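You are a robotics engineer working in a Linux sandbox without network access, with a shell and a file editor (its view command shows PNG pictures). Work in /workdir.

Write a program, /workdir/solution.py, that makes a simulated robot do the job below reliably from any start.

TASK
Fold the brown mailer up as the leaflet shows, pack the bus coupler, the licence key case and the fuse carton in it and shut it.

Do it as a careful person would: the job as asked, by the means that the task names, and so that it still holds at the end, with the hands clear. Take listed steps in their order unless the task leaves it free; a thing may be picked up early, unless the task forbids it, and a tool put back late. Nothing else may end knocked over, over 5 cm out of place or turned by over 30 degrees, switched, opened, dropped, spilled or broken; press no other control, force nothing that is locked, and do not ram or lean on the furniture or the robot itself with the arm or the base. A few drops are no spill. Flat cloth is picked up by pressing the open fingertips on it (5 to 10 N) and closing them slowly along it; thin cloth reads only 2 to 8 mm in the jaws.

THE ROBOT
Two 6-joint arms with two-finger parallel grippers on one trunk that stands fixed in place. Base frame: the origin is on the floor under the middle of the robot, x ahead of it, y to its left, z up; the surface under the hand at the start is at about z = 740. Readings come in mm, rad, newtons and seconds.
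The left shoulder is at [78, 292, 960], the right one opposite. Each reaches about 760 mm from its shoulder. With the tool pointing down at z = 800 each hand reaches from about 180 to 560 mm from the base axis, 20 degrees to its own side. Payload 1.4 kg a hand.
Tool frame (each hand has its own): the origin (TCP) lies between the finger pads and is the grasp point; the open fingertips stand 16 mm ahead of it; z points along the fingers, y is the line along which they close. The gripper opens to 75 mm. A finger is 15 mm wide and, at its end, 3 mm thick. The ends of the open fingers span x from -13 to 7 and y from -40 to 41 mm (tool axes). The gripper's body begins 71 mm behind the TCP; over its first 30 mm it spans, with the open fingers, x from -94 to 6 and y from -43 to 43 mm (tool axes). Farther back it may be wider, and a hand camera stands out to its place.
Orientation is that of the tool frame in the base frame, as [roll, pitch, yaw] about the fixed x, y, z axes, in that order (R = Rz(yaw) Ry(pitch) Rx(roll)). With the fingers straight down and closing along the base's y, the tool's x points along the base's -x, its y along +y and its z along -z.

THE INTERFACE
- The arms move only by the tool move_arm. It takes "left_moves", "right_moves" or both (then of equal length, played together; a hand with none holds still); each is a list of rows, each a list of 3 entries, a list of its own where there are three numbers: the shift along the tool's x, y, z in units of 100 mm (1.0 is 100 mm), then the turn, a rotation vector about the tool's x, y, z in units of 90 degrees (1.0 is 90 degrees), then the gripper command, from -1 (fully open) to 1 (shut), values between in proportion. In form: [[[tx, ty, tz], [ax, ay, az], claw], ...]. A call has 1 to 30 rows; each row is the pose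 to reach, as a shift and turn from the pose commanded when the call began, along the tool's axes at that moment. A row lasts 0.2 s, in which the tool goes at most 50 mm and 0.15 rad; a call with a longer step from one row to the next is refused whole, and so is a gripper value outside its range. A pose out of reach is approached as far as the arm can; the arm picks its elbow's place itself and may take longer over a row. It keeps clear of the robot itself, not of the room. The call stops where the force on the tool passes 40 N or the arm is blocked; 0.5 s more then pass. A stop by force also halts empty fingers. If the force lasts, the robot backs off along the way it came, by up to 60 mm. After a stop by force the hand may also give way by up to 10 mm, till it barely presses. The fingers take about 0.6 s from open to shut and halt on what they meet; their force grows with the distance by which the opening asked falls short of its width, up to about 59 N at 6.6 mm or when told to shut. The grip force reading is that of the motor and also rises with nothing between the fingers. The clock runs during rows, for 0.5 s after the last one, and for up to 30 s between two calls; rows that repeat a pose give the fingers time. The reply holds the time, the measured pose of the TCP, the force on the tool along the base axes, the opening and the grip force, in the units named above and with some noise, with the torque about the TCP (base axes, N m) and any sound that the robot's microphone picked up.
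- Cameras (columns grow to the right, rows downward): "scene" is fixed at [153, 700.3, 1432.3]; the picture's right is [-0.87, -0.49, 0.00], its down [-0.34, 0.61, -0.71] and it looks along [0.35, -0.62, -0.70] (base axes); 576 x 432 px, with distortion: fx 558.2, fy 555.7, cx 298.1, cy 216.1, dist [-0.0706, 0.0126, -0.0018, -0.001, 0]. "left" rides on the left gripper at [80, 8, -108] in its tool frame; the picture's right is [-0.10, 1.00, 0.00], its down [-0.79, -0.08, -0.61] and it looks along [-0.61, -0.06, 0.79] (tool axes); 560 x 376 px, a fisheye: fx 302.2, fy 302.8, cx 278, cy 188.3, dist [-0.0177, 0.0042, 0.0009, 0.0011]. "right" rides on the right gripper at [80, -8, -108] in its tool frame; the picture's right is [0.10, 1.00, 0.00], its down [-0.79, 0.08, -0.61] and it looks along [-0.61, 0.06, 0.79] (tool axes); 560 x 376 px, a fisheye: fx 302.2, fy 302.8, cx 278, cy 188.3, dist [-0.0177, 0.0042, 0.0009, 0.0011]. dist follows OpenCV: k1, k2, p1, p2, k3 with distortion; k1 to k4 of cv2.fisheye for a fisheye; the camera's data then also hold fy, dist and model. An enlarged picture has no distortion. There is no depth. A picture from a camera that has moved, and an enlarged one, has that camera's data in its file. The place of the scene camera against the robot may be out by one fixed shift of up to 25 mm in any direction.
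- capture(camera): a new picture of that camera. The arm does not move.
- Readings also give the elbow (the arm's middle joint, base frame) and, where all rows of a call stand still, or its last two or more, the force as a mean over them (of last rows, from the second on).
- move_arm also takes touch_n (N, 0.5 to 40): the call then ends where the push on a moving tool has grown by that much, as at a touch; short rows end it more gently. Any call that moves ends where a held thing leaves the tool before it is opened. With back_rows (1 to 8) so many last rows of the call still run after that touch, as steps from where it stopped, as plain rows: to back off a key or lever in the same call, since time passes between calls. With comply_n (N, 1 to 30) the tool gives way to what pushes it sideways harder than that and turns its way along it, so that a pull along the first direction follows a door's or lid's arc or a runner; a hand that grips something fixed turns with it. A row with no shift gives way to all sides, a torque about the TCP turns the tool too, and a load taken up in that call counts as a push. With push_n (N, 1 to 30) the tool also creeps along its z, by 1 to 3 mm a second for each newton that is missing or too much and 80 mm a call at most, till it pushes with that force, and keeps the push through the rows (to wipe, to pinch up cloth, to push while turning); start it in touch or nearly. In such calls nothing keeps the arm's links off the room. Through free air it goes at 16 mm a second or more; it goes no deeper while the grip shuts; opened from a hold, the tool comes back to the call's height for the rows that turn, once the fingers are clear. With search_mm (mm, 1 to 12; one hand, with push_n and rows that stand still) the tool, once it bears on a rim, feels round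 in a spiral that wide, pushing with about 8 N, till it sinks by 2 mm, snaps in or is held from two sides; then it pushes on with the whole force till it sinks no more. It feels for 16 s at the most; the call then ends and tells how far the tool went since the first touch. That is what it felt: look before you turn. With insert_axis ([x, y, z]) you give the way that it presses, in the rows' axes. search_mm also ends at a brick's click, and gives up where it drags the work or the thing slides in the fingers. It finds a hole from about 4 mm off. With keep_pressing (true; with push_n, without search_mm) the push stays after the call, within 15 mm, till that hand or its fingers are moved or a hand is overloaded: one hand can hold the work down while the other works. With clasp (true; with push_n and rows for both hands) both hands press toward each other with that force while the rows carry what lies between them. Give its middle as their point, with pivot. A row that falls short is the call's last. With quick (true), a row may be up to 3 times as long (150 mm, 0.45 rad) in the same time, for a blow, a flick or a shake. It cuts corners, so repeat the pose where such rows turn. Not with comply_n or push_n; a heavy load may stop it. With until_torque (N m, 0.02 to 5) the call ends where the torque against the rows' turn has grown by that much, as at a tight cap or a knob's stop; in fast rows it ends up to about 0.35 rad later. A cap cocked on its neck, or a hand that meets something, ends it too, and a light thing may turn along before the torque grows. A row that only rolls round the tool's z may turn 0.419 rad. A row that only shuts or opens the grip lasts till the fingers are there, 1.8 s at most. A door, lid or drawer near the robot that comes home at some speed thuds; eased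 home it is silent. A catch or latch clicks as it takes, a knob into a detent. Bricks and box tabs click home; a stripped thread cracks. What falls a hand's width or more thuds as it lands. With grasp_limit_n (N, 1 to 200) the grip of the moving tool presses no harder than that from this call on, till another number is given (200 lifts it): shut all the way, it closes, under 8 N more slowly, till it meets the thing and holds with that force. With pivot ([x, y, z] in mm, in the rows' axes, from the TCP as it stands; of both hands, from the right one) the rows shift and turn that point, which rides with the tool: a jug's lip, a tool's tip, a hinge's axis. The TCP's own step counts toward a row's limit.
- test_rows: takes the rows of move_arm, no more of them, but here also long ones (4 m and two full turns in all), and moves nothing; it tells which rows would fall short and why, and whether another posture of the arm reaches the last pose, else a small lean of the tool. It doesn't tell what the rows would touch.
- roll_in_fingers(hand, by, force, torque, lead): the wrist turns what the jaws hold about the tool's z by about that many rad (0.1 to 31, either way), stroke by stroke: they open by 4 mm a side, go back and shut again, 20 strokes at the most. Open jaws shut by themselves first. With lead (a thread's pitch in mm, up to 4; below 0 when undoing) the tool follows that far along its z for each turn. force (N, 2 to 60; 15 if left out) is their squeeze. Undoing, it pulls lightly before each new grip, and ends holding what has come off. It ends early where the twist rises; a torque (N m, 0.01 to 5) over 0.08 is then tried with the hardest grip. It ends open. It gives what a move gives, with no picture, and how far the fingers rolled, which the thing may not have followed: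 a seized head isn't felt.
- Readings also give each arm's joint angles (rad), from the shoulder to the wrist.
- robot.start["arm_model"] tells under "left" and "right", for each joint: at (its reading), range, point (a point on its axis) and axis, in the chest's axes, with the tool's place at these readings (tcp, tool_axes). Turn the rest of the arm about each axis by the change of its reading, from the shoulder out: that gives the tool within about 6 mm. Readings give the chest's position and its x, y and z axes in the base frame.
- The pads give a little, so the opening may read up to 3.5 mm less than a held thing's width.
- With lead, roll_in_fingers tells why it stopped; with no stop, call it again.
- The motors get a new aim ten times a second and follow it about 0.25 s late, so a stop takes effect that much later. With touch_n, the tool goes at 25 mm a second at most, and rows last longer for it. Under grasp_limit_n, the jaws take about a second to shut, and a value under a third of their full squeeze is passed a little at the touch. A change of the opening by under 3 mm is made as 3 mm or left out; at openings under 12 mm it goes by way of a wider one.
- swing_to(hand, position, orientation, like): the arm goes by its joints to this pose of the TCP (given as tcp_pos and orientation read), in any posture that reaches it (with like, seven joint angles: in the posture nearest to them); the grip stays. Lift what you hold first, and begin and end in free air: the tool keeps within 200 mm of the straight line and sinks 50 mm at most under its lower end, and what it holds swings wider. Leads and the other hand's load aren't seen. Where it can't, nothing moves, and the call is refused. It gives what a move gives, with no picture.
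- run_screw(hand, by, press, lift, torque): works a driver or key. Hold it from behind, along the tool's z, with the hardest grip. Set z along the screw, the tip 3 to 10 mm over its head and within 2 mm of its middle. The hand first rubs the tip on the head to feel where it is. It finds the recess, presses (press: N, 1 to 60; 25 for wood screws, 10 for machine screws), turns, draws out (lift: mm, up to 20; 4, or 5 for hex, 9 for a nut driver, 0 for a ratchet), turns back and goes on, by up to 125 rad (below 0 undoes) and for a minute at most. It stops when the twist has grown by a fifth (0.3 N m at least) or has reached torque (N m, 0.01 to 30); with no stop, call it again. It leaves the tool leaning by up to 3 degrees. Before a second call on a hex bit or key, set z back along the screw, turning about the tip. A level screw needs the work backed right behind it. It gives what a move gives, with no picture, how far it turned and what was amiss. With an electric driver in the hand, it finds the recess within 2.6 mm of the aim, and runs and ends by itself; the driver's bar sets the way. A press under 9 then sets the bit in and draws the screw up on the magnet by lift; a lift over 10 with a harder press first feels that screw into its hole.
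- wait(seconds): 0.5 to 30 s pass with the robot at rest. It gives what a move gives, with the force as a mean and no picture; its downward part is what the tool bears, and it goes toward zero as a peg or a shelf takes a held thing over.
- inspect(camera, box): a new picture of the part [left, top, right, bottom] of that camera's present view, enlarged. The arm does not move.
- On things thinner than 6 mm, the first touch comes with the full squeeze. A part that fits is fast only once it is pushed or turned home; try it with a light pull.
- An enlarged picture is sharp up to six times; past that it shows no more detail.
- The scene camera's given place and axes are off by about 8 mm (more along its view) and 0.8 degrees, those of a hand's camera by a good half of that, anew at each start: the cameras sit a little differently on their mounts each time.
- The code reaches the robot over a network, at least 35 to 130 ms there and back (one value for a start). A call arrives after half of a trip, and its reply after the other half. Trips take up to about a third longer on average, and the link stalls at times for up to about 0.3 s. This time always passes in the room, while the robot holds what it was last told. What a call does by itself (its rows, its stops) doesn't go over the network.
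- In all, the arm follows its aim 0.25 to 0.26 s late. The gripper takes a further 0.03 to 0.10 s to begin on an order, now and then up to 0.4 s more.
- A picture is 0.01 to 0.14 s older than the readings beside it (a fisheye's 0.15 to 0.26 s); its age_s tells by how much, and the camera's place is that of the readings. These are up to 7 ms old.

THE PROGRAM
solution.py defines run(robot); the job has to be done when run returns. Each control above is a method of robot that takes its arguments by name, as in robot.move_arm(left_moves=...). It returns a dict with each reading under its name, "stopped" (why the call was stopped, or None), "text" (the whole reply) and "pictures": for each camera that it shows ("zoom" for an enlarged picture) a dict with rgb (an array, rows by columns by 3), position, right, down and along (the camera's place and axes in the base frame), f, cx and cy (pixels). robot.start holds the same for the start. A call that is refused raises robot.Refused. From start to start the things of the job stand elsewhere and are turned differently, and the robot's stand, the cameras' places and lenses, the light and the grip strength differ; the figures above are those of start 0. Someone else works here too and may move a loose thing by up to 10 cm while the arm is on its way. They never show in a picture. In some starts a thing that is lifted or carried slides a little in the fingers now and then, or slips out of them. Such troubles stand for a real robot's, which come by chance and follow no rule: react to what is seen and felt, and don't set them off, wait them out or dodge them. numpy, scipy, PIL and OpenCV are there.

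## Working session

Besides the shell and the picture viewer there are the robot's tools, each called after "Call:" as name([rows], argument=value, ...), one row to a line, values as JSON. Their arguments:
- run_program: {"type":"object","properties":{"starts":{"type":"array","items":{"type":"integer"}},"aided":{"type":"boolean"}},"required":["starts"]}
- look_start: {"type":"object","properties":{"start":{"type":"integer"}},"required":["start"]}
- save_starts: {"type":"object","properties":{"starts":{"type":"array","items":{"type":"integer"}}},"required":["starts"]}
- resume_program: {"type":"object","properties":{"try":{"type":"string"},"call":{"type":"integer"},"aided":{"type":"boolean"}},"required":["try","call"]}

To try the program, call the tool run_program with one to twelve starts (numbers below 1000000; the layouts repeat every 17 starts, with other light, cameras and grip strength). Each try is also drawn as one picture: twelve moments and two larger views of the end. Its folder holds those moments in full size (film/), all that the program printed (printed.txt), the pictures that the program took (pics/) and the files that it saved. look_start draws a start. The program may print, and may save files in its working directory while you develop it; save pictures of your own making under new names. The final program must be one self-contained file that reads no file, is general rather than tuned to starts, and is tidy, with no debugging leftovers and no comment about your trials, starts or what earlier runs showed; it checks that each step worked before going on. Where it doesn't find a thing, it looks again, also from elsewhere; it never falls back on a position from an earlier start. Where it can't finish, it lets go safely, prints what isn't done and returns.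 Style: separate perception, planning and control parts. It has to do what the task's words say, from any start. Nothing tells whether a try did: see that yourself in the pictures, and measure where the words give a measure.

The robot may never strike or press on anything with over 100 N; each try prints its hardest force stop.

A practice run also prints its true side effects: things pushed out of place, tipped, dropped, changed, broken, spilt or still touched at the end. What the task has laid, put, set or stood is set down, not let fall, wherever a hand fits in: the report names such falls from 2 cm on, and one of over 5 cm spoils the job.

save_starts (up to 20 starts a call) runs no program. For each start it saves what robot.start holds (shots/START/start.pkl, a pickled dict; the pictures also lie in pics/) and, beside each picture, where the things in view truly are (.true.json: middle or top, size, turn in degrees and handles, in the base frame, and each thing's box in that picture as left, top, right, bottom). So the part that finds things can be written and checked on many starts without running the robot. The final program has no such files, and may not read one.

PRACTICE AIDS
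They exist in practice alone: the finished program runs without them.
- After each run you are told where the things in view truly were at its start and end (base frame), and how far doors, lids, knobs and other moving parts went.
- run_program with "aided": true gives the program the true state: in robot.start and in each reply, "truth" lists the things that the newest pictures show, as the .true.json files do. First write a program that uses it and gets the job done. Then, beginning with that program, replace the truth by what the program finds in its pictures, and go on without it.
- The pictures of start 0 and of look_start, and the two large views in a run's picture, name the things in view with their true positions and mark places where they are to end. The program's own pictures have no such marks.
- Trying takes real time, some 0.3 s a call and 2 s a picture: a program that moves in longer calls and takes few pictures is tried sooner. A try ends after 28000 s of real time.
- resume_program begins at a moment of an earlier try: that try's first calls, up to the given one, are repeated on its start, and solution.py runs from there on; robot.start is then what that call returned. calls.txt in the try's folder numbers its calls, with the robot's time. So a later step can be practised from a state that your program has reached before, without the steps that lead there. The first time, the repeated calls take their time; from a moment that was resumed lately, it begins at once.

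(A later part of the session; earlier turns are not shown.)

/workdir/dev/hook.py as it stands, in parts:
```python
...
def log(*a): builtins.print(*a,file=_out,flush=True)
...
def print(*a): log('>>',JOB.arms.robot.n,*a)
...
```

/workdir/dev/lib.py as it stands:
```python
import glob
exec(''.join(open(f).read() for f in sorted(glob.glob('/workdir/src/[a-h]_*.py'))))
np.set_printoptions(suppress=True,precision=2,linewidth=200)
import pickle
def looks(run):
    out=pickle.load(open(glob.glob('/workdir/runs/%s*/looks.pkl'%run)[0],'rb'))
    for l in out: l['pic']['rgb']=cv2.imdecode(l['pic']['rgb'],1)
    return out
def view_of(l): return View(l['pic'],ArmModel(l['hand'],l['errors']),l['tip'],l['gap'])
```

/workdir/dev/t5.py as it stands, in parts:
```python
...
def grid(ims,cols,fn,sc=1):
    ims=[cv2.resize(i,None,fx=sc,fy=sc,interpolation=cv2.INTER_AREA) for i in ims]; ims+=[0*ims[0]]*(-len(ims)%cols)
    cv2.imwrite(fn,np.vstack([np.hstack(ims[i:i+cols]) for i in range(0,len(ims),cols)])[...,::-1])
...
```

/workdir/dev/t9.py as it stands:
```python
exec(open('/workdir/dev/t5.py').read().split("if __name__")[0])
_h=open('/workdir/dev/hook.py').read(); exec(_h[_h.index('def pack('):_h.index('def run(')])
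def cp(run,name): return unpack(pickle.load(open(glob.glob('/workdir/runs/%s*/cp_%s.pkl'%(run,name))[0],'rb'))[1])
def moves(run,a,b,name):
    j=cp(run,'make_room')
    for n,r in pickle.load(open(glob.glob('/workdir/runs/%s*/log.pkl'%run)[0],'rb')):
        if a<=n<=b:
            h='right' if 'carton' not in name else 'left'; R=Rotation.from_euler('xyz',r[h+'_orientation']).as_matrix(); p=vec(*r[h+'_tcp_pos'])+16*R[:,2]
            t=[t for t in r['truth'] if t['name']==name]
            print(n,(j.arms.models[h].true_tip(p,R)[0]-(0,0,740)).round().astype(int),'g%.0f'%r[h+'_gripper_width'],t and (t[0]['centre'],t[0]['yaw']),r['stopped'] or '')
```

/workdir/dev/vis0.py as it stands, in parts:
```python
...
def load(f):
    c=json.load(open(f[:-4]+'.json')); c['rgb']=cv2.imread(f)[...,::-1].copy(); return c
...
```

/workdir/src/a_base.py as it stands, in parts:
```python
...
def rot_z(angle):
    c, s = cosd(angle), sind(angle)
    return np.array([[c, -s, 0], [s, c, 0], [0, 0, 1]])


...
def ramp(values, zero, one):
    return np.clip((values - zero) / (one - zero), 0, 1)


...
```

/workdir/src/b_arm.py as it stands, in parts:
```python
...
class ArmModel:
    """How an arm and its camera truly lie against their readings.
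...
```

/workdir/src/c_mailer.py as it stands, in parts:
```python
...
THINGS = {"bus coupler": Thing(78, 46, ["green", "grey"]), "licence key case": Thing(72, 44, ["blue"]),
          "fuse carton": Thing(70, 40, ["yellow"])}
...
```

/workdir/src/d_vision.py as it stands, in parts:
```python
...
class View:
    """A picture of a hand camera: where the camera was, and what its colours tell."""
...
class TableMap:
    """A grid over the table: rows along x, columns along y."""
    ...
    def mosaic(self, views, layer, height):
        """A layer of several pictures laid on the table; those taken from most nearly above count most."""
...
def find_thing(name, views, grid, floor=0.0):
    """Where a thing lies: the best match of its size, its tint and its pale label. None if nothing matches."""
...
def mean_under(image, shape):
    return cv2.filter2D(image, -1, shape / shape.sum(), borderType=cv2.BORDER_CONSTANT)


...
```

```bash
cd /workdir/dev; python3 lg.py 084_start41 235 262 | cut -c1-200;  python3 t12.py 084 | cut -c1-220
```

```text
235  l[-27 273 81] F[1 -1 -1] g0 r[-53 -42 43] F[ 0 0 -14] g2 | B=86 F=88 lfe=91 rbe=86 rfe=88 | [0 0] 0 
236  l[-27 273 81] F[1 -1 -1] g0 r[-51 -52 56] F[0 -1 2] g2 | B=86 F=88 lfe=91 rbe=86 rfe=88 row=10 | [ 1 -3] 0 tilt 11
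237  l[-26 255 29] F[1 -2 -1] g0 r[-50 -53 56] F[-1 -1 2] g2 | B=86 F=88 lfe=91 rbe=86 rfe=88 row=10 | [ 1 -3] 0 tilt 11
238  l[-28 208 27] F[0 0 0] g0 r[-50 -53 56] F[-1 -1 2] g2 | B=86 F=88 lfe=91 rbe=86 rfe=88 row=10 | [ 1 -3] 0 tilt 11
239  l[-28 208 27] F[0 1 0] g0 r[-51 -45 43] F[ 0 0 -14] g2 | B=84 F=88 lfe=91 liw=7 low=11 lwt=8 rbe=86 rfe=88 | [ 4 -2] 0 
240  l[-25 92 113] F[0 -1 -1] g0 r[-51 -44 43] F[ 0 0 -14] g2 | B=84 F=88 lbe=89 lfe=91 liw=6 low=84 lwt=6 rbe=86 rfe=88 | [ 4 -2] 0 
242  l[20 74 27] F[2 1 -1] g29 r[-50 -44 43] F[ 0 0 -14] g2 | B=85 F=87 lbe=89 lfe=91 liw=62 low=89 lwt=97 rbe=86 rfe=88 | [ 5 -3] -1 
243  l[23 82 28] F[2 1 -1] g8 r[-50 -44 43] F[ 0 0 -14] g2 | B=86 F=87 lbe=90 lfe=90 liw=111 low=90 lwt=69 rbe=86 rfe=88 | [ 6 -4] -1 
244  l[23 82 29] F[2 1 -1] g8 r[-50 -44 43] F[ 0 0 -14] g2 | B=86 F=87 lbe=90 lfe=90 liw=111 low=90 lwt=69 rbe=86 rfe=88 | [ 6 -4] -1 
245  l[20 83 22] F[ 9 -1 -26] g9 r[-50 -44 43] F[ 0 0 -14] g2 | B=86 F=87 lbe=90 lfe=90 liw=110 low=90 lwt=70 rbe=86 rfe=88 | [ 7 -4] -1 
246  l[20 82 20] F[0 0 0] g13 r[-45 -41 46] F[0 0 0] g2 | B=85 F=87 lbe=90 lfe=90 liw=109 low=90 lwt=69 rbe=86 rfe=88 | [ 9 -2] -2  stopped
247  l[19 81 19] F[0 0 0] g33 r[-46 -42 46] F[0 0 0] g2 | B=85 F=87 lbe=90 lfe=90 liw=109 low=90 lwt=69 rbe=86 rfe=88 | [ 9 -2] -1 
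248  l[-44 82 120] F[0 1 2] g33 r[-46 -42 46] F[0 0 0] g2 | B=85 F=87 lbe=90 lfe=90 liw=109 low=90 lwt=70 rbe=86 rfe=88 | [ 9 -3] -1 
249  r[-46 -42 46] F[0 0 0] g2 | B=85 F=87 lfe=90 liw=109 lwt=70 rbe=86 rfe=88 | [ 8 -3] -1 
250  r[-48 -44 45] F[0 0 0] g22 | B=85 F=87 lfe=90 liw=109 lwt=70 rbe=86 rfe=88 | [ 8 -3] -1 
251  r[-54 -86 160] F[0 0 2] g22 | B=85 F=87 lwt=70 rbe=86 rfe=88 | [ 8 -3] -1 
252  | lfe=90 liw=109 low=90 lwt=70 rbe=86 rfe=88 | [ 8 -3] -1 
253  l[ 9 232 186] F[1 0 1] g75 | B=85 F=87 lbe=90 lfe=90 liw=109 low=90 lwt=70 | [ 8 -3] -1 
255  l[-18 141 211] F[0 0 2] g75 | B=85 F=87 lbe=90 lfe=90 liw=109 low=90 lwt=70 | [ 8 -3] -1 
257  l[-58 202 198] F[0 0 1] g75 | B=85 F=87 lbe=90 lfe=90 liw=109 low=90 lwt=70 | [ 8 -3] -1 
259  | lfe=90 liw=109 low=90 lwt=70 rbe=86 rfe=88 | [ 8 -3] -1 
260  r[-66 -145 158] F[0 1 0] g60 | B=85 F=87 lwt=70 rbe=86 rfe=88 | [ 8 -3] -1 
261  r[-61 -46 45] F[0 1 -1] g60 | B=85 F=87 lfe=90 liw=109 lwt=70 rbe=86 rfe=88 | [ 8 -3] -1 
262  r[-50 -46 44] F[0 1 0] g2 | B=84 F=88 lfe=90 liw=109 lwt=70 rbe=86 rfe=88 | [ 1 -1] 0 
84/34 l  [x18 y86 z17 F4,17 g9 r16 [90. 91.] CLICK] [x18 y84 z16 F4,17 g13 r18 [92. 88.]]
84/34 r  [x17 y87 z16 F4,18 g9 r19 [91. 89.] CLICK] [x17 y85 z16 F4,17 g14 r19 [92. 88.]]
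84/35 l  [x20 y88 z17 F4,18 g10 r19 [89. 92.] CLICK] [x19 y87 z16 F5,17 g13 r19 [90. 90.]]
84/35 r  [x16 y88 z22 F10,26 g9 r29 [ 70. 110.]] [x13 y87 z14 F7,20 g13 r20 [91. 88.] CLICK]
84/36 l  [x15 y86 z16 F5,19 g10 r19 [87. 93.] CLICK] [x15 y85 z15 F5,18 g14 r20 [90. 90.]] [x22 y85 z18 F4,17 g10 r19 [83. 97.]] [x22 y84 z18 F4,18 g13 r20 [86. 93.]] [x22 y85 z18 F4,18 g10 r18 [82. 98.]] [x21 y83 z17 F4
84/37 l  [x15 y87 z18 F4,20 g10 r20 [92. 89.] CLICK] [x16 y86 z18 F4,20 g13 r21 [92. 87.]]
84/37 r  [x17 y86 z16 F5,18 g9 r18 [91. 89.] CLICK] [x17 y85 z15 F5,18 g14 r19 [92. 88.]]
84/38 l  [x23 y87 z16 F3,18 g10 r18 [92. 89.] CLICK] [x23 y85 z16 F4,18 g14 r19 [92. 87.]]
84/38 r  [x16 y86 z15 F5,19 g10 r18 [90. 90.] CLICK] [x15 y86 z14 F5,18 g12 r20 [93. 87.]]
84/39 l  [x17 y85 z20 F6,22 g10 r21 [ 69. 111.]] [x17 y83 z20 F6,21 g14 r22 [ 70. 106.]] [x16 y87 z19 F5,24 g10 r24 [ 71. 109.]] [x16 y86 z17 F5,23 g13 r22 [ 76. 103.]] [x14 y89 z14 F4,25 g10 r25 [ 80. 100.]] [x13 y86 z1
84/39 r  [x19 y88 z15 F4,19 g10 r18 [87. 93.] CLICK] [x19 y86 z15 F4,18 g13 r19 [89. 90.]]
84/40 l  [x15 y88 z17 F4,19 g10 r20 [92. 89.] CLICK] [x15 y86 z17 F3,18 g13 r20 [92. 87.]]
84/40 r  [x20 y87 z16 F4,19 g9 r20 [91. 89.] CLICK] [x19 y86 z16 F4,19 g14 r19 [92. 88.]]
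84/41 l  [x12 y89 z23 F9,26 g9 r28 [ 70. 110.]] [x8 y86 z20 F0,-0 g13 r1 [ 69. 109.] STOP]
84/43 l  [x15 y87 z17 F4,19 g10 r19 [91. 89.] CLICK] [x15 y86 z16 F4,19 g13 r21 [93. 87.]]
84/43 r  [x14 y86 z14 F6,18 g9 r17 [88. 93.] CLICK] [x14 y86 z13 F5,18 g13 r19 [92. 88.]]
84/44 l  [x11 y85 z17 F7,20 g10 r20 [92. 88.] CLICK] [x11 y84 z17 F7,19 g14 r20 [92. 87.]]
84/44 r  [x16 y87 z15 F4,18 g10 r18 [92. 89.] CLICK] [x16 y86 z15 F4,17 g13 r20 [92. 87.]]
84/49 l  [x14 y89 z17 F3,18 g10 r17 [88. 93.] CLICK] [x13 y87 z16 F3,18 g13 r19 [90. 90.]]
84/50 l  [x14 y86 z15 F5,17 g10 r19 [91. 89.] CLICK] [x14 y85 z15 F5,17 g13 r19 [92. 88.]]
84/50 r  [x16 y87 z15 F4,18 g10 r18 [92. 89.] CLICK] [x16 y86 z15 F4,17 g13 r20 [92. 87.]]
```

```bash
cd /workdir/dev; python3 lg.py 084_start34 434 446 B,F,L,T,llw,rlw | cut -c1-200; python3 lg.py 084_start43 398 422 B,L | cut -c1-200; cat t13.py; grep -v '^\[' ../runs/084_start43/out.txt | cut -c1-200 | tail -12;  grep  '^\[' ../runs/084_start43/out.txt | cut -c1-300
```

```text
434  r[12 -21 148] F[0 0 -1] g52 | B=91 F=88 L=9 T=108 llw=91 rlw=90 | [0 0] 0 
435  r[10 -20 146] F[0 1 -2] g48 | B=91 F=88 L=10 T=110 llw=91 rlw=90 | [0 0] 0 
436  r[ 4 -19 139] F[-1 1 -4] g45 | B=91 F=88 L=16 T=115 llw=91 rlw=90 | [-1  0] 0 
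437  r[-3 -18 128] F[-1 1 -5] g46 | B=91 F=88 L=24 T=118 llw=91 rlw=90 | [-2  0] 0 
438  r[-12 -17 115] F[-1 1 -5] g47 | B=91 F=88 L=36 T=118 llw=91 rlw=90 | [-3  0] -1 
439  r[-12 -17 115] F[-1 1 -5] g47 | B=91 F=88 L=36 T=118 llw=91 rlw=90 | [-3  0] -1 
440  r[-12 -17 115] F[-1 1 -5] g47 | B=91 F=88 L=36 T=118 llw=91 rlw=90 | [-3  0] -1 
441  r[-9 -17 117] F[0 0 0] g65 | B=91 F=88 L=22 T=112 llw=91 rlw=90 | [-6  1] -1 
442  r[-32 -59 227] F[0 0 2] g65 | B=91 F=88 L=8 T=103 llw=91 rlw=90 | [-33 -64] 0 tilt 10
443  | B=91 F=88 L=6 T=110 llw=91 rlw=90 | [-178 -294] -88 tilt 35
444  r[ 11 -231 190] F[0 0 0] g75 | F=88 L=13 T=66 llw=90 rlw=90 | [-202 -304] -93 tilt 54
446  r[-17 -139 214] F[0 0 0] g75 | F=88 L=13 T=66 llw=90 rlw=90 | [-202 -304] -93 tilt 54
398  |  | [0 0] 0 
399  r[ 22 -232 190] F[0 1 -1] g75 | B=87 L=1 | [0 0] 0 
401  r[-10 -141 214] F[0 0 0] g75 | B=87 L=1 | [0 0] 0 
403  r[-47 -203 199] F[0 0 0] g75 | B=87 L=1 | [0 0] 0 
405  |  | [0 0] 0 
406  r[-72 -141 161] F[0 1 -1] g60 | B=87 L=1 | [0 0] 0 
407  r[-64 -40 47] F[0 1 -1] g60 | B=87 L=1 | [0 0] 0 
408  r[-55 -40 47] F[0 1 -1] g3 | B=87 L=1 | [0 0] 0 
409  r[-57 -41 44] F[ 1 1 -15] g3 | B=87 L=1 | [0 0] 0 
410  l[100 173 158] F[0 -1 0] g52 r[-57 -42 44] F[ 1 1 -15] g3 | B=87 L=1 | [0 0] 0 
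411  l[99 116 125] F[0 1 0] g52 r[-57 -42 44] F[ 1 1 -15] g3 | B=87 | [0 0] 0 
412  l[42 40 128] F[0 -2 0] g20 r[-58 -42 44] F[ 1 1 -15] g3 | L=-0 | [0 0] 0 
414  l[44 102 127] F[0 0 0] g52 r[-58 -42 44] F[ 1 1 -15] g3 |  | [0 0] 0 
415  l[43 161 165] F[1 0 0] g52 r[-58 -42 44] F[ 1 1 -15] g3 | B=90 L=1 | [0 0] 0 
416  r[-58 -42 44] F[ 1 1 -15] g3 | B=90 L=1 | [0 0] 0 
417  r[-55 -40 47] F[0 0 -1] g3 | B=90 L=1 | [0 0] 0 
418  r[-65 -42 43] F[0 0 0] g45 | B=90 L=1 | [0 0] 0 
419  r[-72 -142 158] F[0 0 1] g45 | B=90 L=1 | [0 0] 0 
420  |  | [0 0] 0 
421  l[ 1 230 189] F[0 0 0] g75 | B=90 L=1 | [0 0] 0 
"""jumps of things far from the hands; tilt of the mailer when a side is raised; grip strength"""
import pickle,numpy as np,glob,sys
for d in [d for r in sys.argv[1].split(',') for d in sorted(glob.glob('/workdir/runs/%s_*'%r))]:
    L=pickle.load(open(d+'/log.pkl','rb')); last={}; s=''; tl=[]; near={}
    for n,r in L:
        T={t['name']:t for t in r.get('truth',[])}
        for k in ('bus coupler','licence key case','fuse carton','brown mailer'):
            if k in last:
                dist=min(np.linalg.norm(np.array(r[h+'_tcp_pos'])-last[k][1]) for h in('left','right')); near[k]=min(near.get(k,999),dist)
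            if k in T:
                c=np.array(T[k]['centre'])
                if k in last and np.linalg.norm(c-last[k][1])>12 and near[k]>(200 if k=='brown mailer' else 60): s+=' %s@%d-%d moved %s near %.0f;'%(k,last[k][0],n,np.round(c-last[k][1]),near[k])
                last[k]=n,c; near[k]=min(np.linalg.norm(np.array(r[h+'_tcp_pos'])-c) for h in('left','right'))
        m=T.get('brown mailer')
        for h,o,sg in(('left','right',1),('right','left',-1)):
            if m and 1<r[o+'_gripper_width']<4 and r[o+'_grip_force']>20 and 195<sg*(r[h+'_tcp_pos'][1]-m['centre'][1])<230 and 765<r[h+'_tcp_pos'][2]<790 and abs(r[h+'_tcp_pos'][0]-m['centre'][0]+28)<15: tl.append('%s%d'%(h[0],m['tilt']))
    print(d[-11:],'grip %.0f'%np.median([r['left_grip_force'] for n,r in L if r['left_gripper_width']<4 and r['left_grip_force']>20]),*tl,s)
obs 255 l 400,-6,-1 e-0,-1,0 B86/85 F89/88 L-2/-0 lo88/90 lt97/92 li89/88
obs 286 r 403,-2,-0 e-0,-1,-0 B87/85 F89/88 L-2/-0 ro90/90 rt89/90 ri89/89
== roll_sides 286 t=675
obs 312 r 398,-3,-2 e-0,-1,-1 B86/85 F88/87 L-2/-0
obs 334 r 398,-3,-2 e-1,-1,-1 B86/85 F89/87 L-1/-0
obs 366 l 398,-3,-1 e-1,-2,-0 B86/85 F89/87 L-1/-0
== pack_things 366 t=821
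obs 405 r 391,-3,-2 e-0,-1,-0 B88/87 F88/87 L0/1 rw97/91 T66/67
obs 427 l 391,-3,-2 e-1,-1,0 B90/90 F89/88 L1/1 lw94/92
== fold_flaps 427 t=962
obs 462 r 393,0,2 e-1,-1,-1 B93/91 F89/89 L85/92 T93/88
== shut 462 t=1028
[14, 2, 2, 2, 2] Route(via=(397.4, 154.2, 27.9 deg), sideways=(390.0, 10.0, 90.0 deg), ahead=(395.0, 0.0, 0.0 deg)) {'bus coupler': (282.0, -260.0, -38.0 deg), 'licence key case': (618.0, -219.0, 14.0 deg), 'fuse carton': (687.0, 397.0, -26.0 deg)}
[16.6 -8.3 11. ] [ 14.8 -17.3  27. ] [10.8 28.6 35. ]
```

View /workdir/runs/084_start49/film.png

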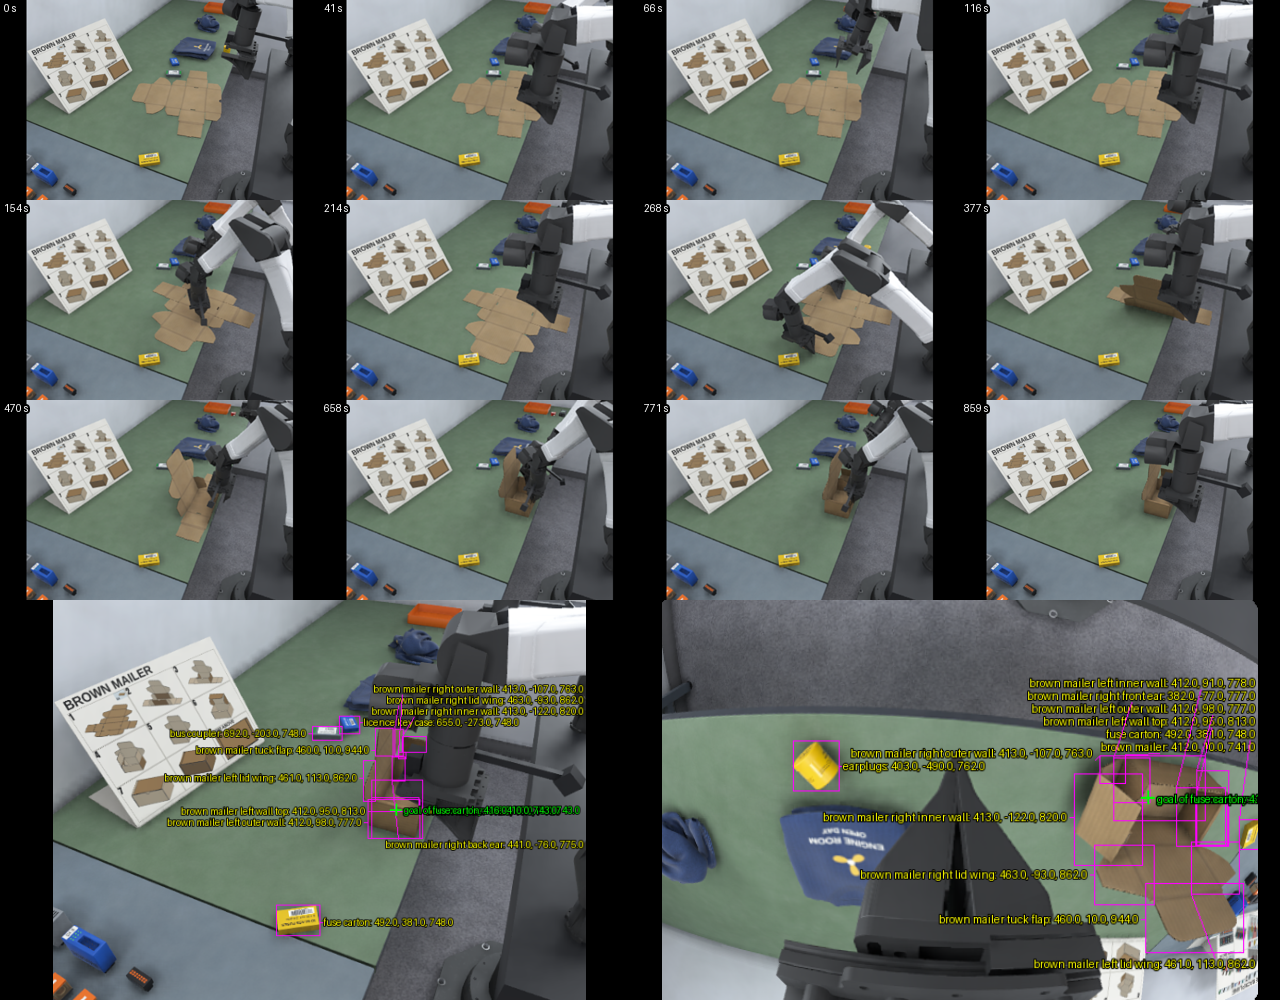

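```bash
cd /workdir/dev; cat > t14.py <<'E'
"""t14.py RUN_startS name: when a thing moved"""
import pickle,numpy as np,glob,sys
d=glob.glob('/workdir/runs/%s*'%sys.argv[1])[0]; last=None; L=pickle.load(open(d+'/log.pkl','rb'))
for n,r in L:
    for t in r.get('truth',[]):
        if t['name']==sys.argv[2]:
            c=np.array([*t['centre'],t['yaw'],t['tilt'] or 0])
            if last is None or np.abs(c-last[1]).max()>3: print(last and last[0],n,c,'L',np.round(r['left_tcp_pos']),'R',np.round(r['right_tcp_pos']),t.get('size'))
            last=n,c
E
python3 t14.py 084_start49 earplugs; python3 t14.py 084_start43 'fuse carton'; python3 t14.py 084_start43 'licence key case'; cat clear.py | head -60; cat ../src/b_arm.py
```

```text
None 1 [ 402. -510.  762.  -90.    0.] L [261. 330. 994.] R [ 262. -331.  992.] [44.0, 44.0, 45.0]
361 377 [ 405. -489.  761.  -62.   88.] L [352.  94. 918.] R [ 353. -327.  802.] [44.0, 44.0, 45.0]
379 380 [ 403. -490.  762.  -53.   88.] L [257. 324. 996.] R [ 310. -406.  853.] [44.0, 44.0, 45.0]
None 1 [697. 395. 748. 154.   0.] L [263. 331. 993.] R [ 263. -332.  994.] [70.0, 40.0, 16.0]
338 339 [621. 359. 748. 156.   0.] L [614. 358. 765.] R [ 269. -333.  992.] [70.0, 40.0, 16.0]
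351 352 [617. 359. 844. 157.   1.] L [624. 357. 854.] R [ 269. -333.  992.] [70.0, 40.0, 16.0]
352 353 [403. 264. 853.  88.  10.] L [399. 256. 862.] R [ 269. -333.  992.] [70.0, 40.0, 16.0]
353 354 [410.  13. 838.  87.  10.] L [405.   8. 846.] R [ 269. -333.  992.] [70.0, 40.0, 16.0]
354 355 [412.  12. 802.  87.  10.] L [406.   7. 810.] R [ 269. -333.  992.] [70.0, 40.0, 16.0]
355 356 [407.  17. 786.  87.   9.] L [401.  11. 795.] R [ 269. -333.  992.] [70.0, 40.0, 16.0]
356 357 [409.  25. 775.  89.  50.] L [405.   9. 797.] R [ 269. -333.  992.] [70.0, 40.0, 16.0]
368 369 [403.  27. 774.  90.  46.] L [456.  77. 876.] R [ 269. -333.  993.] [70.0, 40.0, 16.0]
377 378 [405.  28. 774.  88.  44.] L [457.  77. 877.] R [449. -54. 979.] [70.0, 40.0, 16.0]
449 450 [401.  32. 771.  94.  38.] L [375.  62. 826.] R [342. -30. 824.] [70.0, 40.0, 16.0]
None 1 [ 547. -155.  748. -163.    0.] L [263. 331. 993.] R [ 263. -332.  994.] [72.0, 44.0, 16.0]
71 72 [ 624. -221.  748. -165.    0.] L [266. 327. 994.] R [ 616. -219.  780.] [72.0, 44.0, 16.0]
319 320 [ 622. -220.  849. -165.    0.] L [267. 326. 993.] R [ 629. -219.  870.] [72.0, 44.0, 16.0]
320 321 [ 385. -264.  851.  -91.   10.] L [267. 326. 993.] R [ 385. -261.  869.] [72.0, 44.0, 16.0]
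321 322 [411. -17. 836. -91.  10.] L [267. 326. 993.] R [407.  -3. 856.] [72.0, 44.0, 16.0]
322 323 [414. -16. 784. -91.  10.] L [267. 326. 993.] R [409.  -1. 804.] [72.0, 44.0, 16.0]
323 324 [408. -21. 770. -91.   9.] L [267. 326. 993.] R [403.  -5. 790.] [72.0, 44.0, 16.0]
324 325 [410. -20. 767. -91.   0.] L [267. 326. 993.] R [408.  -3. 792.] [72.0, 44.0, 16.0]
368 369 [406. -22. 767. -90.   0.] L [456.  77. 876.] R [ 269. -333.  993.] [72.0, 44.0, 16.0]
449 450 [407. -22. 767. -86.   0.] L [375.  62. 826.] R [342. -30. 824.] [72.0, 44.0, 16.0]
# offline clearance of the hand against the mailer model / other hand
from scipy.spatial import cKDTree
def hand_cloud(gap):
    P=[];tag=[]
    for up in list(range(0,30,3))+list(range(30,88,6)):
        xs=np.interp(up,(0,46,69,87),(-6,-45,-94,-94)); th=np.interp(up,(0,26,69,87),(2,6,23.5,23.5))
        for x in np.linspace(xs,6,max(3,int((6-xs)/7))):
            for s in (1,-1):
                for y in (gap/2,gap/2+th): P.append((x,s*y,-up)); tag.append('tip' if up<12 else 'finger%d'%up)
    for up in range(87,185,8):
        for x in np.linspace(-94,6,12):
            for y in np.linspace(-43,43,11):
                if (abs(y)==43 or x in(-94,6) or up==87) and (up<120 or np.hypot(x+44,y)<60): P.append((x,y,-up)); tag.append('body')
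    for x in (6,20,35,50,60,70,80,90,100):
        for y in (-22,0,22):
            for up in (108,124,145):
                if x>=60 or (up==124): P.append((x,y,-up)); tag.append('cam')
    return np.array(P,float),np.array(tag)
def world_cloud(pose):
    P,t=hand_cloud(pose.gap); return pose.p+P@pose.R.T,t
_pp={}
for n,pn in PANELS.items():
    o=np.array(pn.outline); g=np.stack(np.meshgrid(np.arange(o[:,0].min(),o[:,0].max(),2.5),np.arange(o[:,1].min(),o[:,1].max(),2.5)),-1).reshape(-1,2)+.01
    g=np.vstack([g[inside(pn.outline,g)],rim_points(pn.outline,2.5)[0]]); _pp[n]=np.column_stack([g,np.full(len(g),1.5)])
def box_cloud(frame,angles,ignore=()):
    pl=fold(angles); N=[n for n in PANELS if not any(n.endswith(i) for i in ignore)]
    return frame.to_world(np.vstack([_pp[n]@pl[n][0].T+pl[n][1] for n in N])),np.concatenate([[n]*len(_pp[n]) for n in N])
def clear(pose,frame,angles,ignore=(),tip=False,other=None,hand=None):
    P,t=world_cloud(pose); B,n=box_cloud(frame,angles,ignore)
    k=np.ones(len(P),bool) if tip else t!='tip'
    d,i=cKDTree(B).query(P[k]); j=np.argmin(d); s='%4.0f %s-%s'%(d[j]-1.5,t[k][j],n[i[j]])
    s+=' table %.0f'%(P[t!='tip'][:,2].min()-TABLE_Z)
    if other is not None:
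        Q,u=world_cloud(other); d,i=cKDTree(Q).query(P); j=np.argmin(d); s+=' | hands %.0f %s-%s'%(d[j],t[j],u[i[j]])
    if hand: s+=' | reach %.2f camx %.0f'%(ArmModel(hand).joints_for(pose)[1],(pose.p+pose.R@vec(80,0,-124))[0])
    return s
def both(**k): 
    o={}
    for n,v in k.items():
        n=n.replace('_',' ')
        if n in PANELS: o[n]=v
        else: o['left '+n]=o['right '+n]=v
    return o
def draw(fn,scenes,size=330):
    """scenes: list of (frame, angles, poses); three orthographic views each"""
    im=np.full((size*len(scenes),size*3,3),255,np.uint8)
    for r,(f,a,poses) in enumerate(scenes):
        L=[(f.to_local(box_cloud(f,a)[0]),(60,110,170))]+[(f.to_local(world_cloud(p)[0]),c) for p,c in zip(poses,[(200,0,0),(0,140,0)])]
        for c,(i,j,o) in enumerate([(0,2,-120),(1,2,-120),(1,0,0)]):
            for P,col in L:
                u=((P[:,i])*.7+size/2).astype(int); v=(size/2-(P[:,j]+o)*.7).astype(int); k=(u>=0)&(u<size)&(v>=0)&(v<size)
                im[r*size+v[k],c*size+u[k]]=col
    cv2.imwrite(fn,im)

# ======================================================================================
# Model of an arm
# ======================================================================================

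JOINT_MIN = vec(-2.583, -1.536, 0.035, -1.536, 0.035, -2.059)
JOINT_MAX = vec(3.019, 2.059, 3.054, 1.536, 3.107, 2.059)
JOINT_STIFFNESS = 1000 * vec(80, 80, 80, 10, 10, 10)
UPPER_ARM = 264.0
FOREARM = vec(245, 0, 60)
WRIST_LINK = 74.0
TCP_TO_TIP = 16.0
WRIST_TO_TIP = vec(44, 0, 166.3 + TCP_TO_TIP)
MAX_GAP = 75.0
HAND_BALLS = np.array([(-14, 0, -45, 42), (-45, 0, -95, 68), (-44, 0, -165, 50), (80, 0, -124, 32)], float)
TRUNK_CORNER = vec(162, 895)


def shoulder(hand):
    return vec(60, 300 * SIDE[hand], 960)


def forward(hand, q):
    """Fingertip point and tool axes at the joint angles q."""
    s, a = SIDE[hand], np.degrees(q)
    R = rot_z(-s * a[0])
    p = shoulder(hand) + R @ vec(20, 0, 0)
    R = R @ rot_y(a[1])
    p = p + R @ vec(0, 0, UPPER_ARM)
    R = R @ rot_y(a[2] - 90)
    p = p + R @ FOREARM
    R = R @ rot_y(a[3] - 90)
    p = p - R[:, 2] * WRIST_LINK
    R = R @ rot_x(s * (a[4] - 90)) @ rot_z(s * a[5]) @ DOWN
    return p + R @ WRIST_TO_TIP, R


def inverse(hand, p, R):
    """Joint angles for a fingertip pose, and the margin to the limits (negative: out of reach)."""
    s = SIDE[hand]
    wrist = p - R @ WRIST_TO_TIP - shoulder(hand)
    yaw = np.arctan2(wrist[1], wrist[0])
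    M = rot_z(-np.degrees(yaw)) @ R @ DOWN
    pitch = np.arctan2(M[0, 2], M[2, 2])
    roll = -np.arcsin(np.clip(M[1, 2], -1, 1))
    spin = np.arctan2(M[1, 0], M[1, 1])
    out = np.hypot(wrist[0], wrist[1]) - 20 + WRIST_LINK * np.sin(pitch)
    up = wrist[2] + WRIST_LINK * np.cos(pitch)
    reach, lower = np.hypot(out, up), np.linalg.norm(FOREARM)
    bend = np.arccos(np.clip((reach**2 - UPPER_ARM**2 - lower**2) / (2 * UPPER_ARM * lower), -1, 1))
    q2 = np.arctan2(out, up) - np.arctan2(lower * np.sin(bend), UPPER_ARM + lower * np.cos(bend))
    q3 = bend + np.arctan2(FOREARM[2], FOREARM[0])
    q = vec(-s * yaw, q2, q3, pitch - q2 - q3 + np.pi, np.pi / 2 + s * roll, s * spin)
    return q, min(np.min(q - JOINT_MIN), np.min(JOINT_MAX - q), (UPPER_ARM + lower - reach) / 100)


def give(hand, q):
    """How far each joint yields (rad) per newton at the fingertips."""
    tip = forward(hand, q)[0]
    levers = np.array([(forward(hand, q + 1e-4 * unit)[0] - tip) / 1e-4 for unit in np.eye(6)])
    return levers / JOINT_STIFFNESS[:, None]


def gripper_corners(pose):
    """The corners of the two fingers and of the palm."""
    corners = ((6, 0, 0), (-7, 3, 0), (6, 0, 69), (6, 24, 69), (-94, 24, 69), (-94, 0, 69))
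    fingers = [[(x, s * (pose.gap / 2 + out), -up) for x, out, up in corners] for s in (1, -1)]
    palm = list(product((6, -94), (-43, 43), (-75, -110)))
    return [pose.p + np.array(body) @ pose.R.T for body in (*fingers, palm)]


def hand_clearance(pose, points):
    """How far a hand with its camera stays from some points and from the robot's trunk."""
    centres = pose.p + HAND_BALLS[:, :3] @ pose.R.T
    to_trunk = np.linalg.norm(np.maximum(centres[:, ::2] - TRUNK_CORNER, 0), axis=1)
    return np.min(np.minimum(to_trunk, cKDTree(points).query(centres)[0]) - HAND_BALLS[:, 3])


class ArmModel:
    """How an arm and its camera truly lie against their readings.

    The errors are six joint offsets, a shift of the shoulder, and a shift and a turn of the camera.
    """
    SPREAD = vec(0.5, 0.3, 0.6, 2.5, 2.5, 3.0, 7, 3, 2, 4, 4, 5, 0.35, 0.35, 0.35)
    USUAL = vec(0, 0, 0.5, 0, 0, 0, 0, 0, 0, 0, 0, 0, 0, 0, 0)

    def __init__(self, hand, errors=None):
        self.hand = hand
        self.errors = self.USUAL.copy() if errors is None else errors

    def true_tip(self, p, R):
        q, _ = inverse(self.hand, p, R)
        p, R = forward(self.hand, q + np.radians(self.errors[:6]))
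        return p + self.errors[6:9], R

    def joints_for(self, pose):
        """The joint angles to command for a true pose and its force, and their margin."""
        q, margin = inverse(self.hand, pose.p - self.errors[6:9], pose.R)
        if pose.force.any():
            q = q + give(self.hand, q) @ pose.force
        q = q - np.radians(self.errors[:6])
        return q, min(margin, inverse(self.hand, *forward(self.hand, q))[1], *(q - JOINT_MIN), *(JOINT_MAX - q))

    def reaches(self, pose, margin=0.06):
        return self.joints_for(pose)[1] > margin

    def eased(self, pose):
        """The pose with the hand turned by as little as it takes for the arm to reach it, if a little will do."""
        turns = (from_rotvec(np.radians(angle) * axis) for angle in range(0, 17, 4) for axis in (*np.eye(3), *-np.eye(3)))
        trials = (pose._replace(R=turn @ pose.R) for turn in turns)
        return next((trial for trial in trials if self.reaches(trial, 0.04)), pose)

    def true_camera(self, tip, camera):
        """True place and axes of the camera, from those read and the fingertip pose read."""
        p, R = self.true_tip(*tip)
        place = tip[1].T @ (camera[0] - tip[0]) + self.errors[9:12]
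        return p + R @ place, R @ from_rotvec(np.radians(self.errors[12:])) @ tip[1].T @ camera[1]
```

```bash
cd /workdir/dev; cat lib.py; cat t9.py | head -30; cat > t15.py <<'E'
import sys
exec(open('/workdir/dev/lib.py').read())
d=glob.glob('/workdir/runs/%s*'%sys.argv[1])[0]; a,b=int(sys.argv[2]),int(sys.argv[3])
LK=[l for l in pickle.load(open(d+'/looks.pkl','rb')) if a<=l['n']<=b]
def mk(l): return View({**l['pic'],'rgb':cv2.imdecode(l['pic']['rgb'],1)},ArmModel(l['hand'],l['errors']),l['tip'],l['gap'])
V=[mk(l) for l in LK]; print([(l['n'],l['hand']) for l in LK])
g=TableMap(2.0,(200,700),(-500,500))
rows=[np.hstack([np.clip(v.rgb*(1-.5*v.hidden[...,None]),0,255)[::1,::1] for v in V if v.hand=='left'])]
m=np.stack([g.mosaic(V,lambda v:v.rgb[...,c],8) for c in range(3)],-1)[::-1,::-1]
t=np.stack([g.mosaic(V,lambda v:v.tints['yellow'],8),g.mosaic(V,lambda v:v.pale,8),g.mosaic(V,lambda v:v.tints['blue'],8)],-1)[::-1,::-1]*255
r2=np.hstack([m,t]); r2=cv2.resize(r2,(rows[0].shape[1],int(r2.shape[0]*rows[0].shape[1]/r2.shape[1])))
cv2.imwrite('/workdir/tmp/a.png',np.vstack([rows[0],r2])[...,::-1])
for n in THINGS: print(n,find_thing(n,V,TableMap(3.0)))
E
python3 t15.py 084_start39 429 438
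```

```text
import glob
exec(''.join(open(f).read() for f in sorted(glob.glob('/workdir/src/[a-h]_*.py'))))
np.set_printoptions(suppress=True,precision=2,linewidth=200)
import pickle
def looks(run):
    out=pickle.load(open(glob.glob('/workdir/runs/%s*/looks.pkl'%run)[0],'rb'))
    for l in out: l['pic']['rgb']=cv2.imdecode(l['pic']['rgb'],1)
    return out
def view_of(l): return View(l['pic'],ArmModel(l['hand'],l['errors']),l['tip'],l['gap'])
exec(open('/workdir/dev/t5.py').read().split("if __name__")[0])
_h=open('/workdir/dev/hook.py').read(); exec(_h[_h.index('def pack('):_h.index('def run(')])
def cp(run,name): return unpack(pickle.load(open(glob.glob('/workdir/runs/%s*/cp_%s.pkl'%(run,name))[0],'rb'))[1])
def moves(run,a,b,name):
    j=cp(run,'make_room')
    for n,r in pickle.load(open(glob.glob('/workdir/runs/%s*/log.pkl'%run)[0],'rb')):
        if a<=n<=b:
            h='right' if 'carton' not in name else 'left'; R=Rotation.from_euler('xyz',r[h+'_orientation']).as_matrix(); p=vec(*r[h+'_tcp_pos'])+16*R[:,2]
            t=[t for t in r['truth'] if t['name']==name]
            print(n,(j.arms.models[h].true_tip(p,R)[0]-(0,0,740)).round().astype(int),'g%.0f'%r[h+'_gripper_width'],t and (t[0]['centre'],t[0]['yaw']),r['stopped'] or '')
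[(430, 'left'), (431, 'right'), (433, 'left'), (434, 'right'), (436, 'left'), (437, 'right')]
bus coupler None
licence key case (402.0, -5.0, -90.0 deg)
fuse carton None[ WARN:0@4.196] global loadsave.cpp:1063 imwrite_ Unsupported depth image for selected encoder is fallbacked to CV_8U.
```

View /workdir/tmp/a.png

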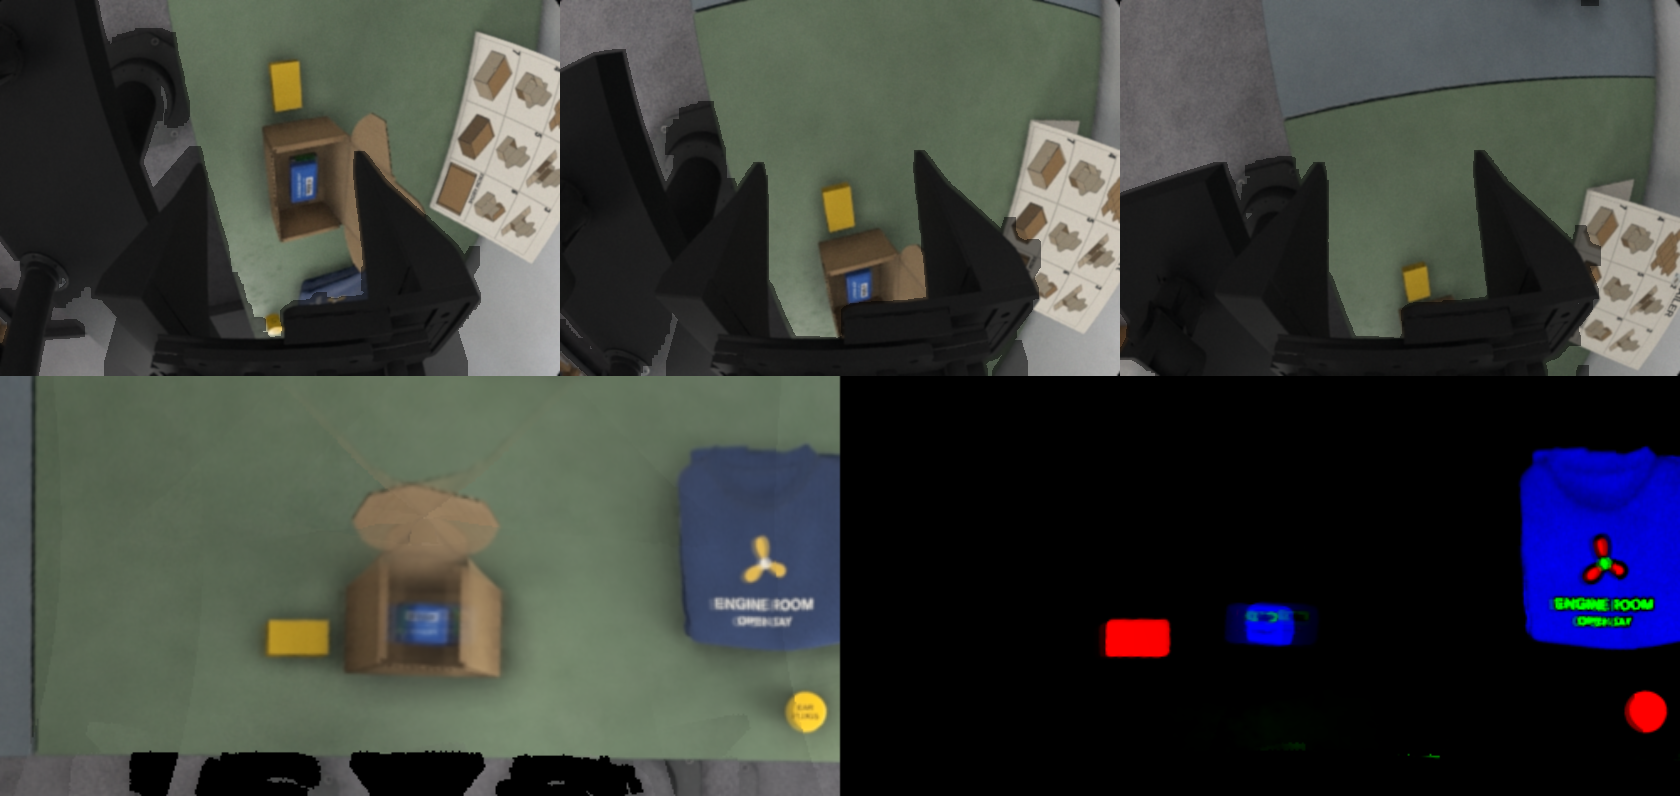

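```bash
cd /workdir/dev; grep -c 'obs.* B[0-9]/\| B-[0-9]*/' ../runs/084_*/out.txt ../runs/081_*/out.txt | tr '\n' ' '; cat > t16.py <<'E'
import sys
exec(open('/workdir/dev/lib.py').read())
def scores(name,views,grid):
    thing=THINGS[name]
    tints=[grid.mosaic(views,lambda v:v.tints[t],8) for t in thing.tints]; label=grid.mosaic(views,lambda v:v.pale,8)
    body=cv2.morphologyEx(np.max([*tints,label],axis=0),cv2.MORPH_CLOSE,np.ones(2*[int(15/grid.cell)]))
    offsets=TableMap(grid.cell,(-60,61),(-60,61)).points; S=0
    for yaw in range(-90,90,4):
        beyond=np.max(np.abs(offsets@rot_z(yaw))[...,:2]-(thing.length/2,thing.width/2),axis=-1)
        top,around=ramp(beyond,3,-3),ramp(beyond,0,9)*ramp(beyond,18,15)
        S=np.maximum(S,(mean_under(body,top)-mean_under(body,around))*ramp(mean_under(tints[0],top),.02,.07))
    return S
for d in sorted(glob.glob('/workdir/runs/08[14]_*')):
    LK=looks(d[14:]); 
    idx=[i for i in range(len(LK)-5) if [l['hand'] for l in LK[i:i+6]]==['left','right']*3 and all(abs(l['tip'][0][1])>y for l,y in zip(LK[i:i+6],(180,180,310,310,420,420)))]
    i=idx[0]; V=[view_of(l) for l in LK[i:i+6]]; g=TableMap(3.); s=d[-11:]
    for n in THINGS:
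        S=scores(n,V,g); c=np.array(LK[i]['T'][n]['centre']); near=np.linalg.norm(g.points[...,:2]-c[:2],axis=-1)<40
        o=np.where(near,0,S); at=np.unravel_index(o.argmax(),o.shape)
        s+='  %.2f / %.2f %s'%(S[near].max(),o.max(),g.points[at][:2].astype(int))
    print(s)
E
python3 t16.py
```

```text
../runs/084_start34/out.txt:0 ../runs/084_start35/out.txt:0 ../runs/084_start36/out.txt:1 ../runs/084_start37/out.txt:0 ../runs/084_start38/out.txt:0 ../runs/084_start39/out.txt:0 ../runs/084_start40/out.txt:0 ../runs/084_start41/out.txt:0 ../runs/084_start43/out.txt:0 ../runs/084_start44/out.txt:0 ../runs/084_start49/out.txt:0 ../runs/084_start50/out.txt:1 ../runs/081_start17/out.txt:1 ../runs/081_start18/out.txt:0 ../runs/081_start19/out.txt:0 ../runs/081_start20/out.txt:0 ../runs/081_start21/out.txt:1 ../runs/081_start22/out.txt:0 ../runs/081_start23/out.txt:0 ../runs/081_start26/out.txt:0 ../runs/081_start27/out.txt:0 ../runs/081_start31/out.txt:0 ../runs/081_start32/out.txt:0 ../runs/081_start33/out.txt:0 081_start17  0.91 / 0.34 [510 -83]  0.94 / 0.49 [ 294 -470]  0.91 / 0.69 [ 195 -461]
081_start18  0.93 / 0.32 [ 330 -230]  0.93 / 0.46 [ 345 -476]  0.95 / 0.61 [ 246 -464]
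081_start19  0.94 / 0.33 [ 294 -122]  0.95 / 0.43 [ 417 -542]  0.95 / 0.61 [ 297 -515]
081_start20  0.92 / 0.46 [ 558 -131]  0.92 / 0.70 [711 550]  0.92 / 0.64 [ 303 -560]
081_start21  0.95 / 0.29 [ 345 -281]  0.91 / 0.42 [ 573 -248]  0.92 / 0.61 [ 345 -521]
081_start22  0.94 / 0.33 [ 384 -218]  0.93 / 0.44 [ 414 -491]  0.90 / 0.59 [ 300 -461]
081_start23  0.94 / 0.51 [ 390 -236]  0.93 / 0.44 [609 -95]  0.95 / 0.63 [ 255 -518]
081_start26  0.93 / 0.33 [ 327 -155]  0.94 / 0.39 [ 507 -158]  0.88 / 0.61 [ 294 -455]
081_start27  0.92 / 0.44 [ 516 -176]  0.94 / 0.46 [ 393 -473]  0.91 / 0.58 [ 291 -461]
081_start31  0.95 / 0.35 [ 318 -329]  0.95 / 0.66 [702 487]  0.88 / 0.40 [ 438 -557]
081_start32  0.89 / 0.37 [ 651 -143]  0.88 / 0.45 [ 510 -527]  0.94 / 0.67 [ 411 -515]
081_start33  0.96 / 0.38 [ 282 -341]  0.95 / 0.71 [648 535]  0.86 / 0.67 [ 240 -566]
084_start34  0.91 / 0.35 [507 -83]  0.95 / 0.51 [ 294 -470]  0.95 / 0.70 [ 189 -461]
084_start35  0.93 / 0.32 [ 330 -230]  0.91 / 0.39 [ 573 -152]  0.93 / 0.62 [ 237 -461]
084_start36  0.87 / 0.33 [ 264 -197]  0.94 / 0.46 [ 417 -542]  0.94 / 0.61 [ 297 -515]
084_start37  0.92 / 0.47 [ 558 -134]  0.93 / 0.72 [711 547]  0.92 / 0.60 [ 300 -569]
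084_start38  0.94 / 0.36 [ 345 -281]  0.91 / 0.41 [ 573 -248]  0.90 / 0.62 [ 351 -509]
084_start39  0.93 / 0.33 [ 387 -215]  0.92 / 0.46 [ 405 -353]  0.90 / 0.59 [ 297 -464]
084_start40  0.95 / 0.49 [ 390 -236]  0.93 / 0.44 [ 375 -545]  0.94 / 0.62 [ 252 -518]
084_start41  0.92 / 0.34 [ 372 -329]  0.93 / 0.70 [762 538]  0.92 / 0.61 [ 351 -566]
084_start43  0.91 / 0.37 [ 327 -155]  0.93 / 0.49 [ 396 -473]  0.89 / 0.60 [ 288 -461]
084_start44  0.94 / 0.45 [ 516 -176]  0.94 / 0.44 [ 408 -488]  0.89 / 0.60 [ 297 -458]
084_start49  0.90 / 0.40 [ 651 -143]  0.88 / 0.44 [ 525 -542]  0.95 / 0.68 [ 408 -515]
084_start50  0.94 / 0.38 [ 282 -341]  0.94 / 0.71 [648 538]  0.83 / 0.69 [ 240 -566]
```

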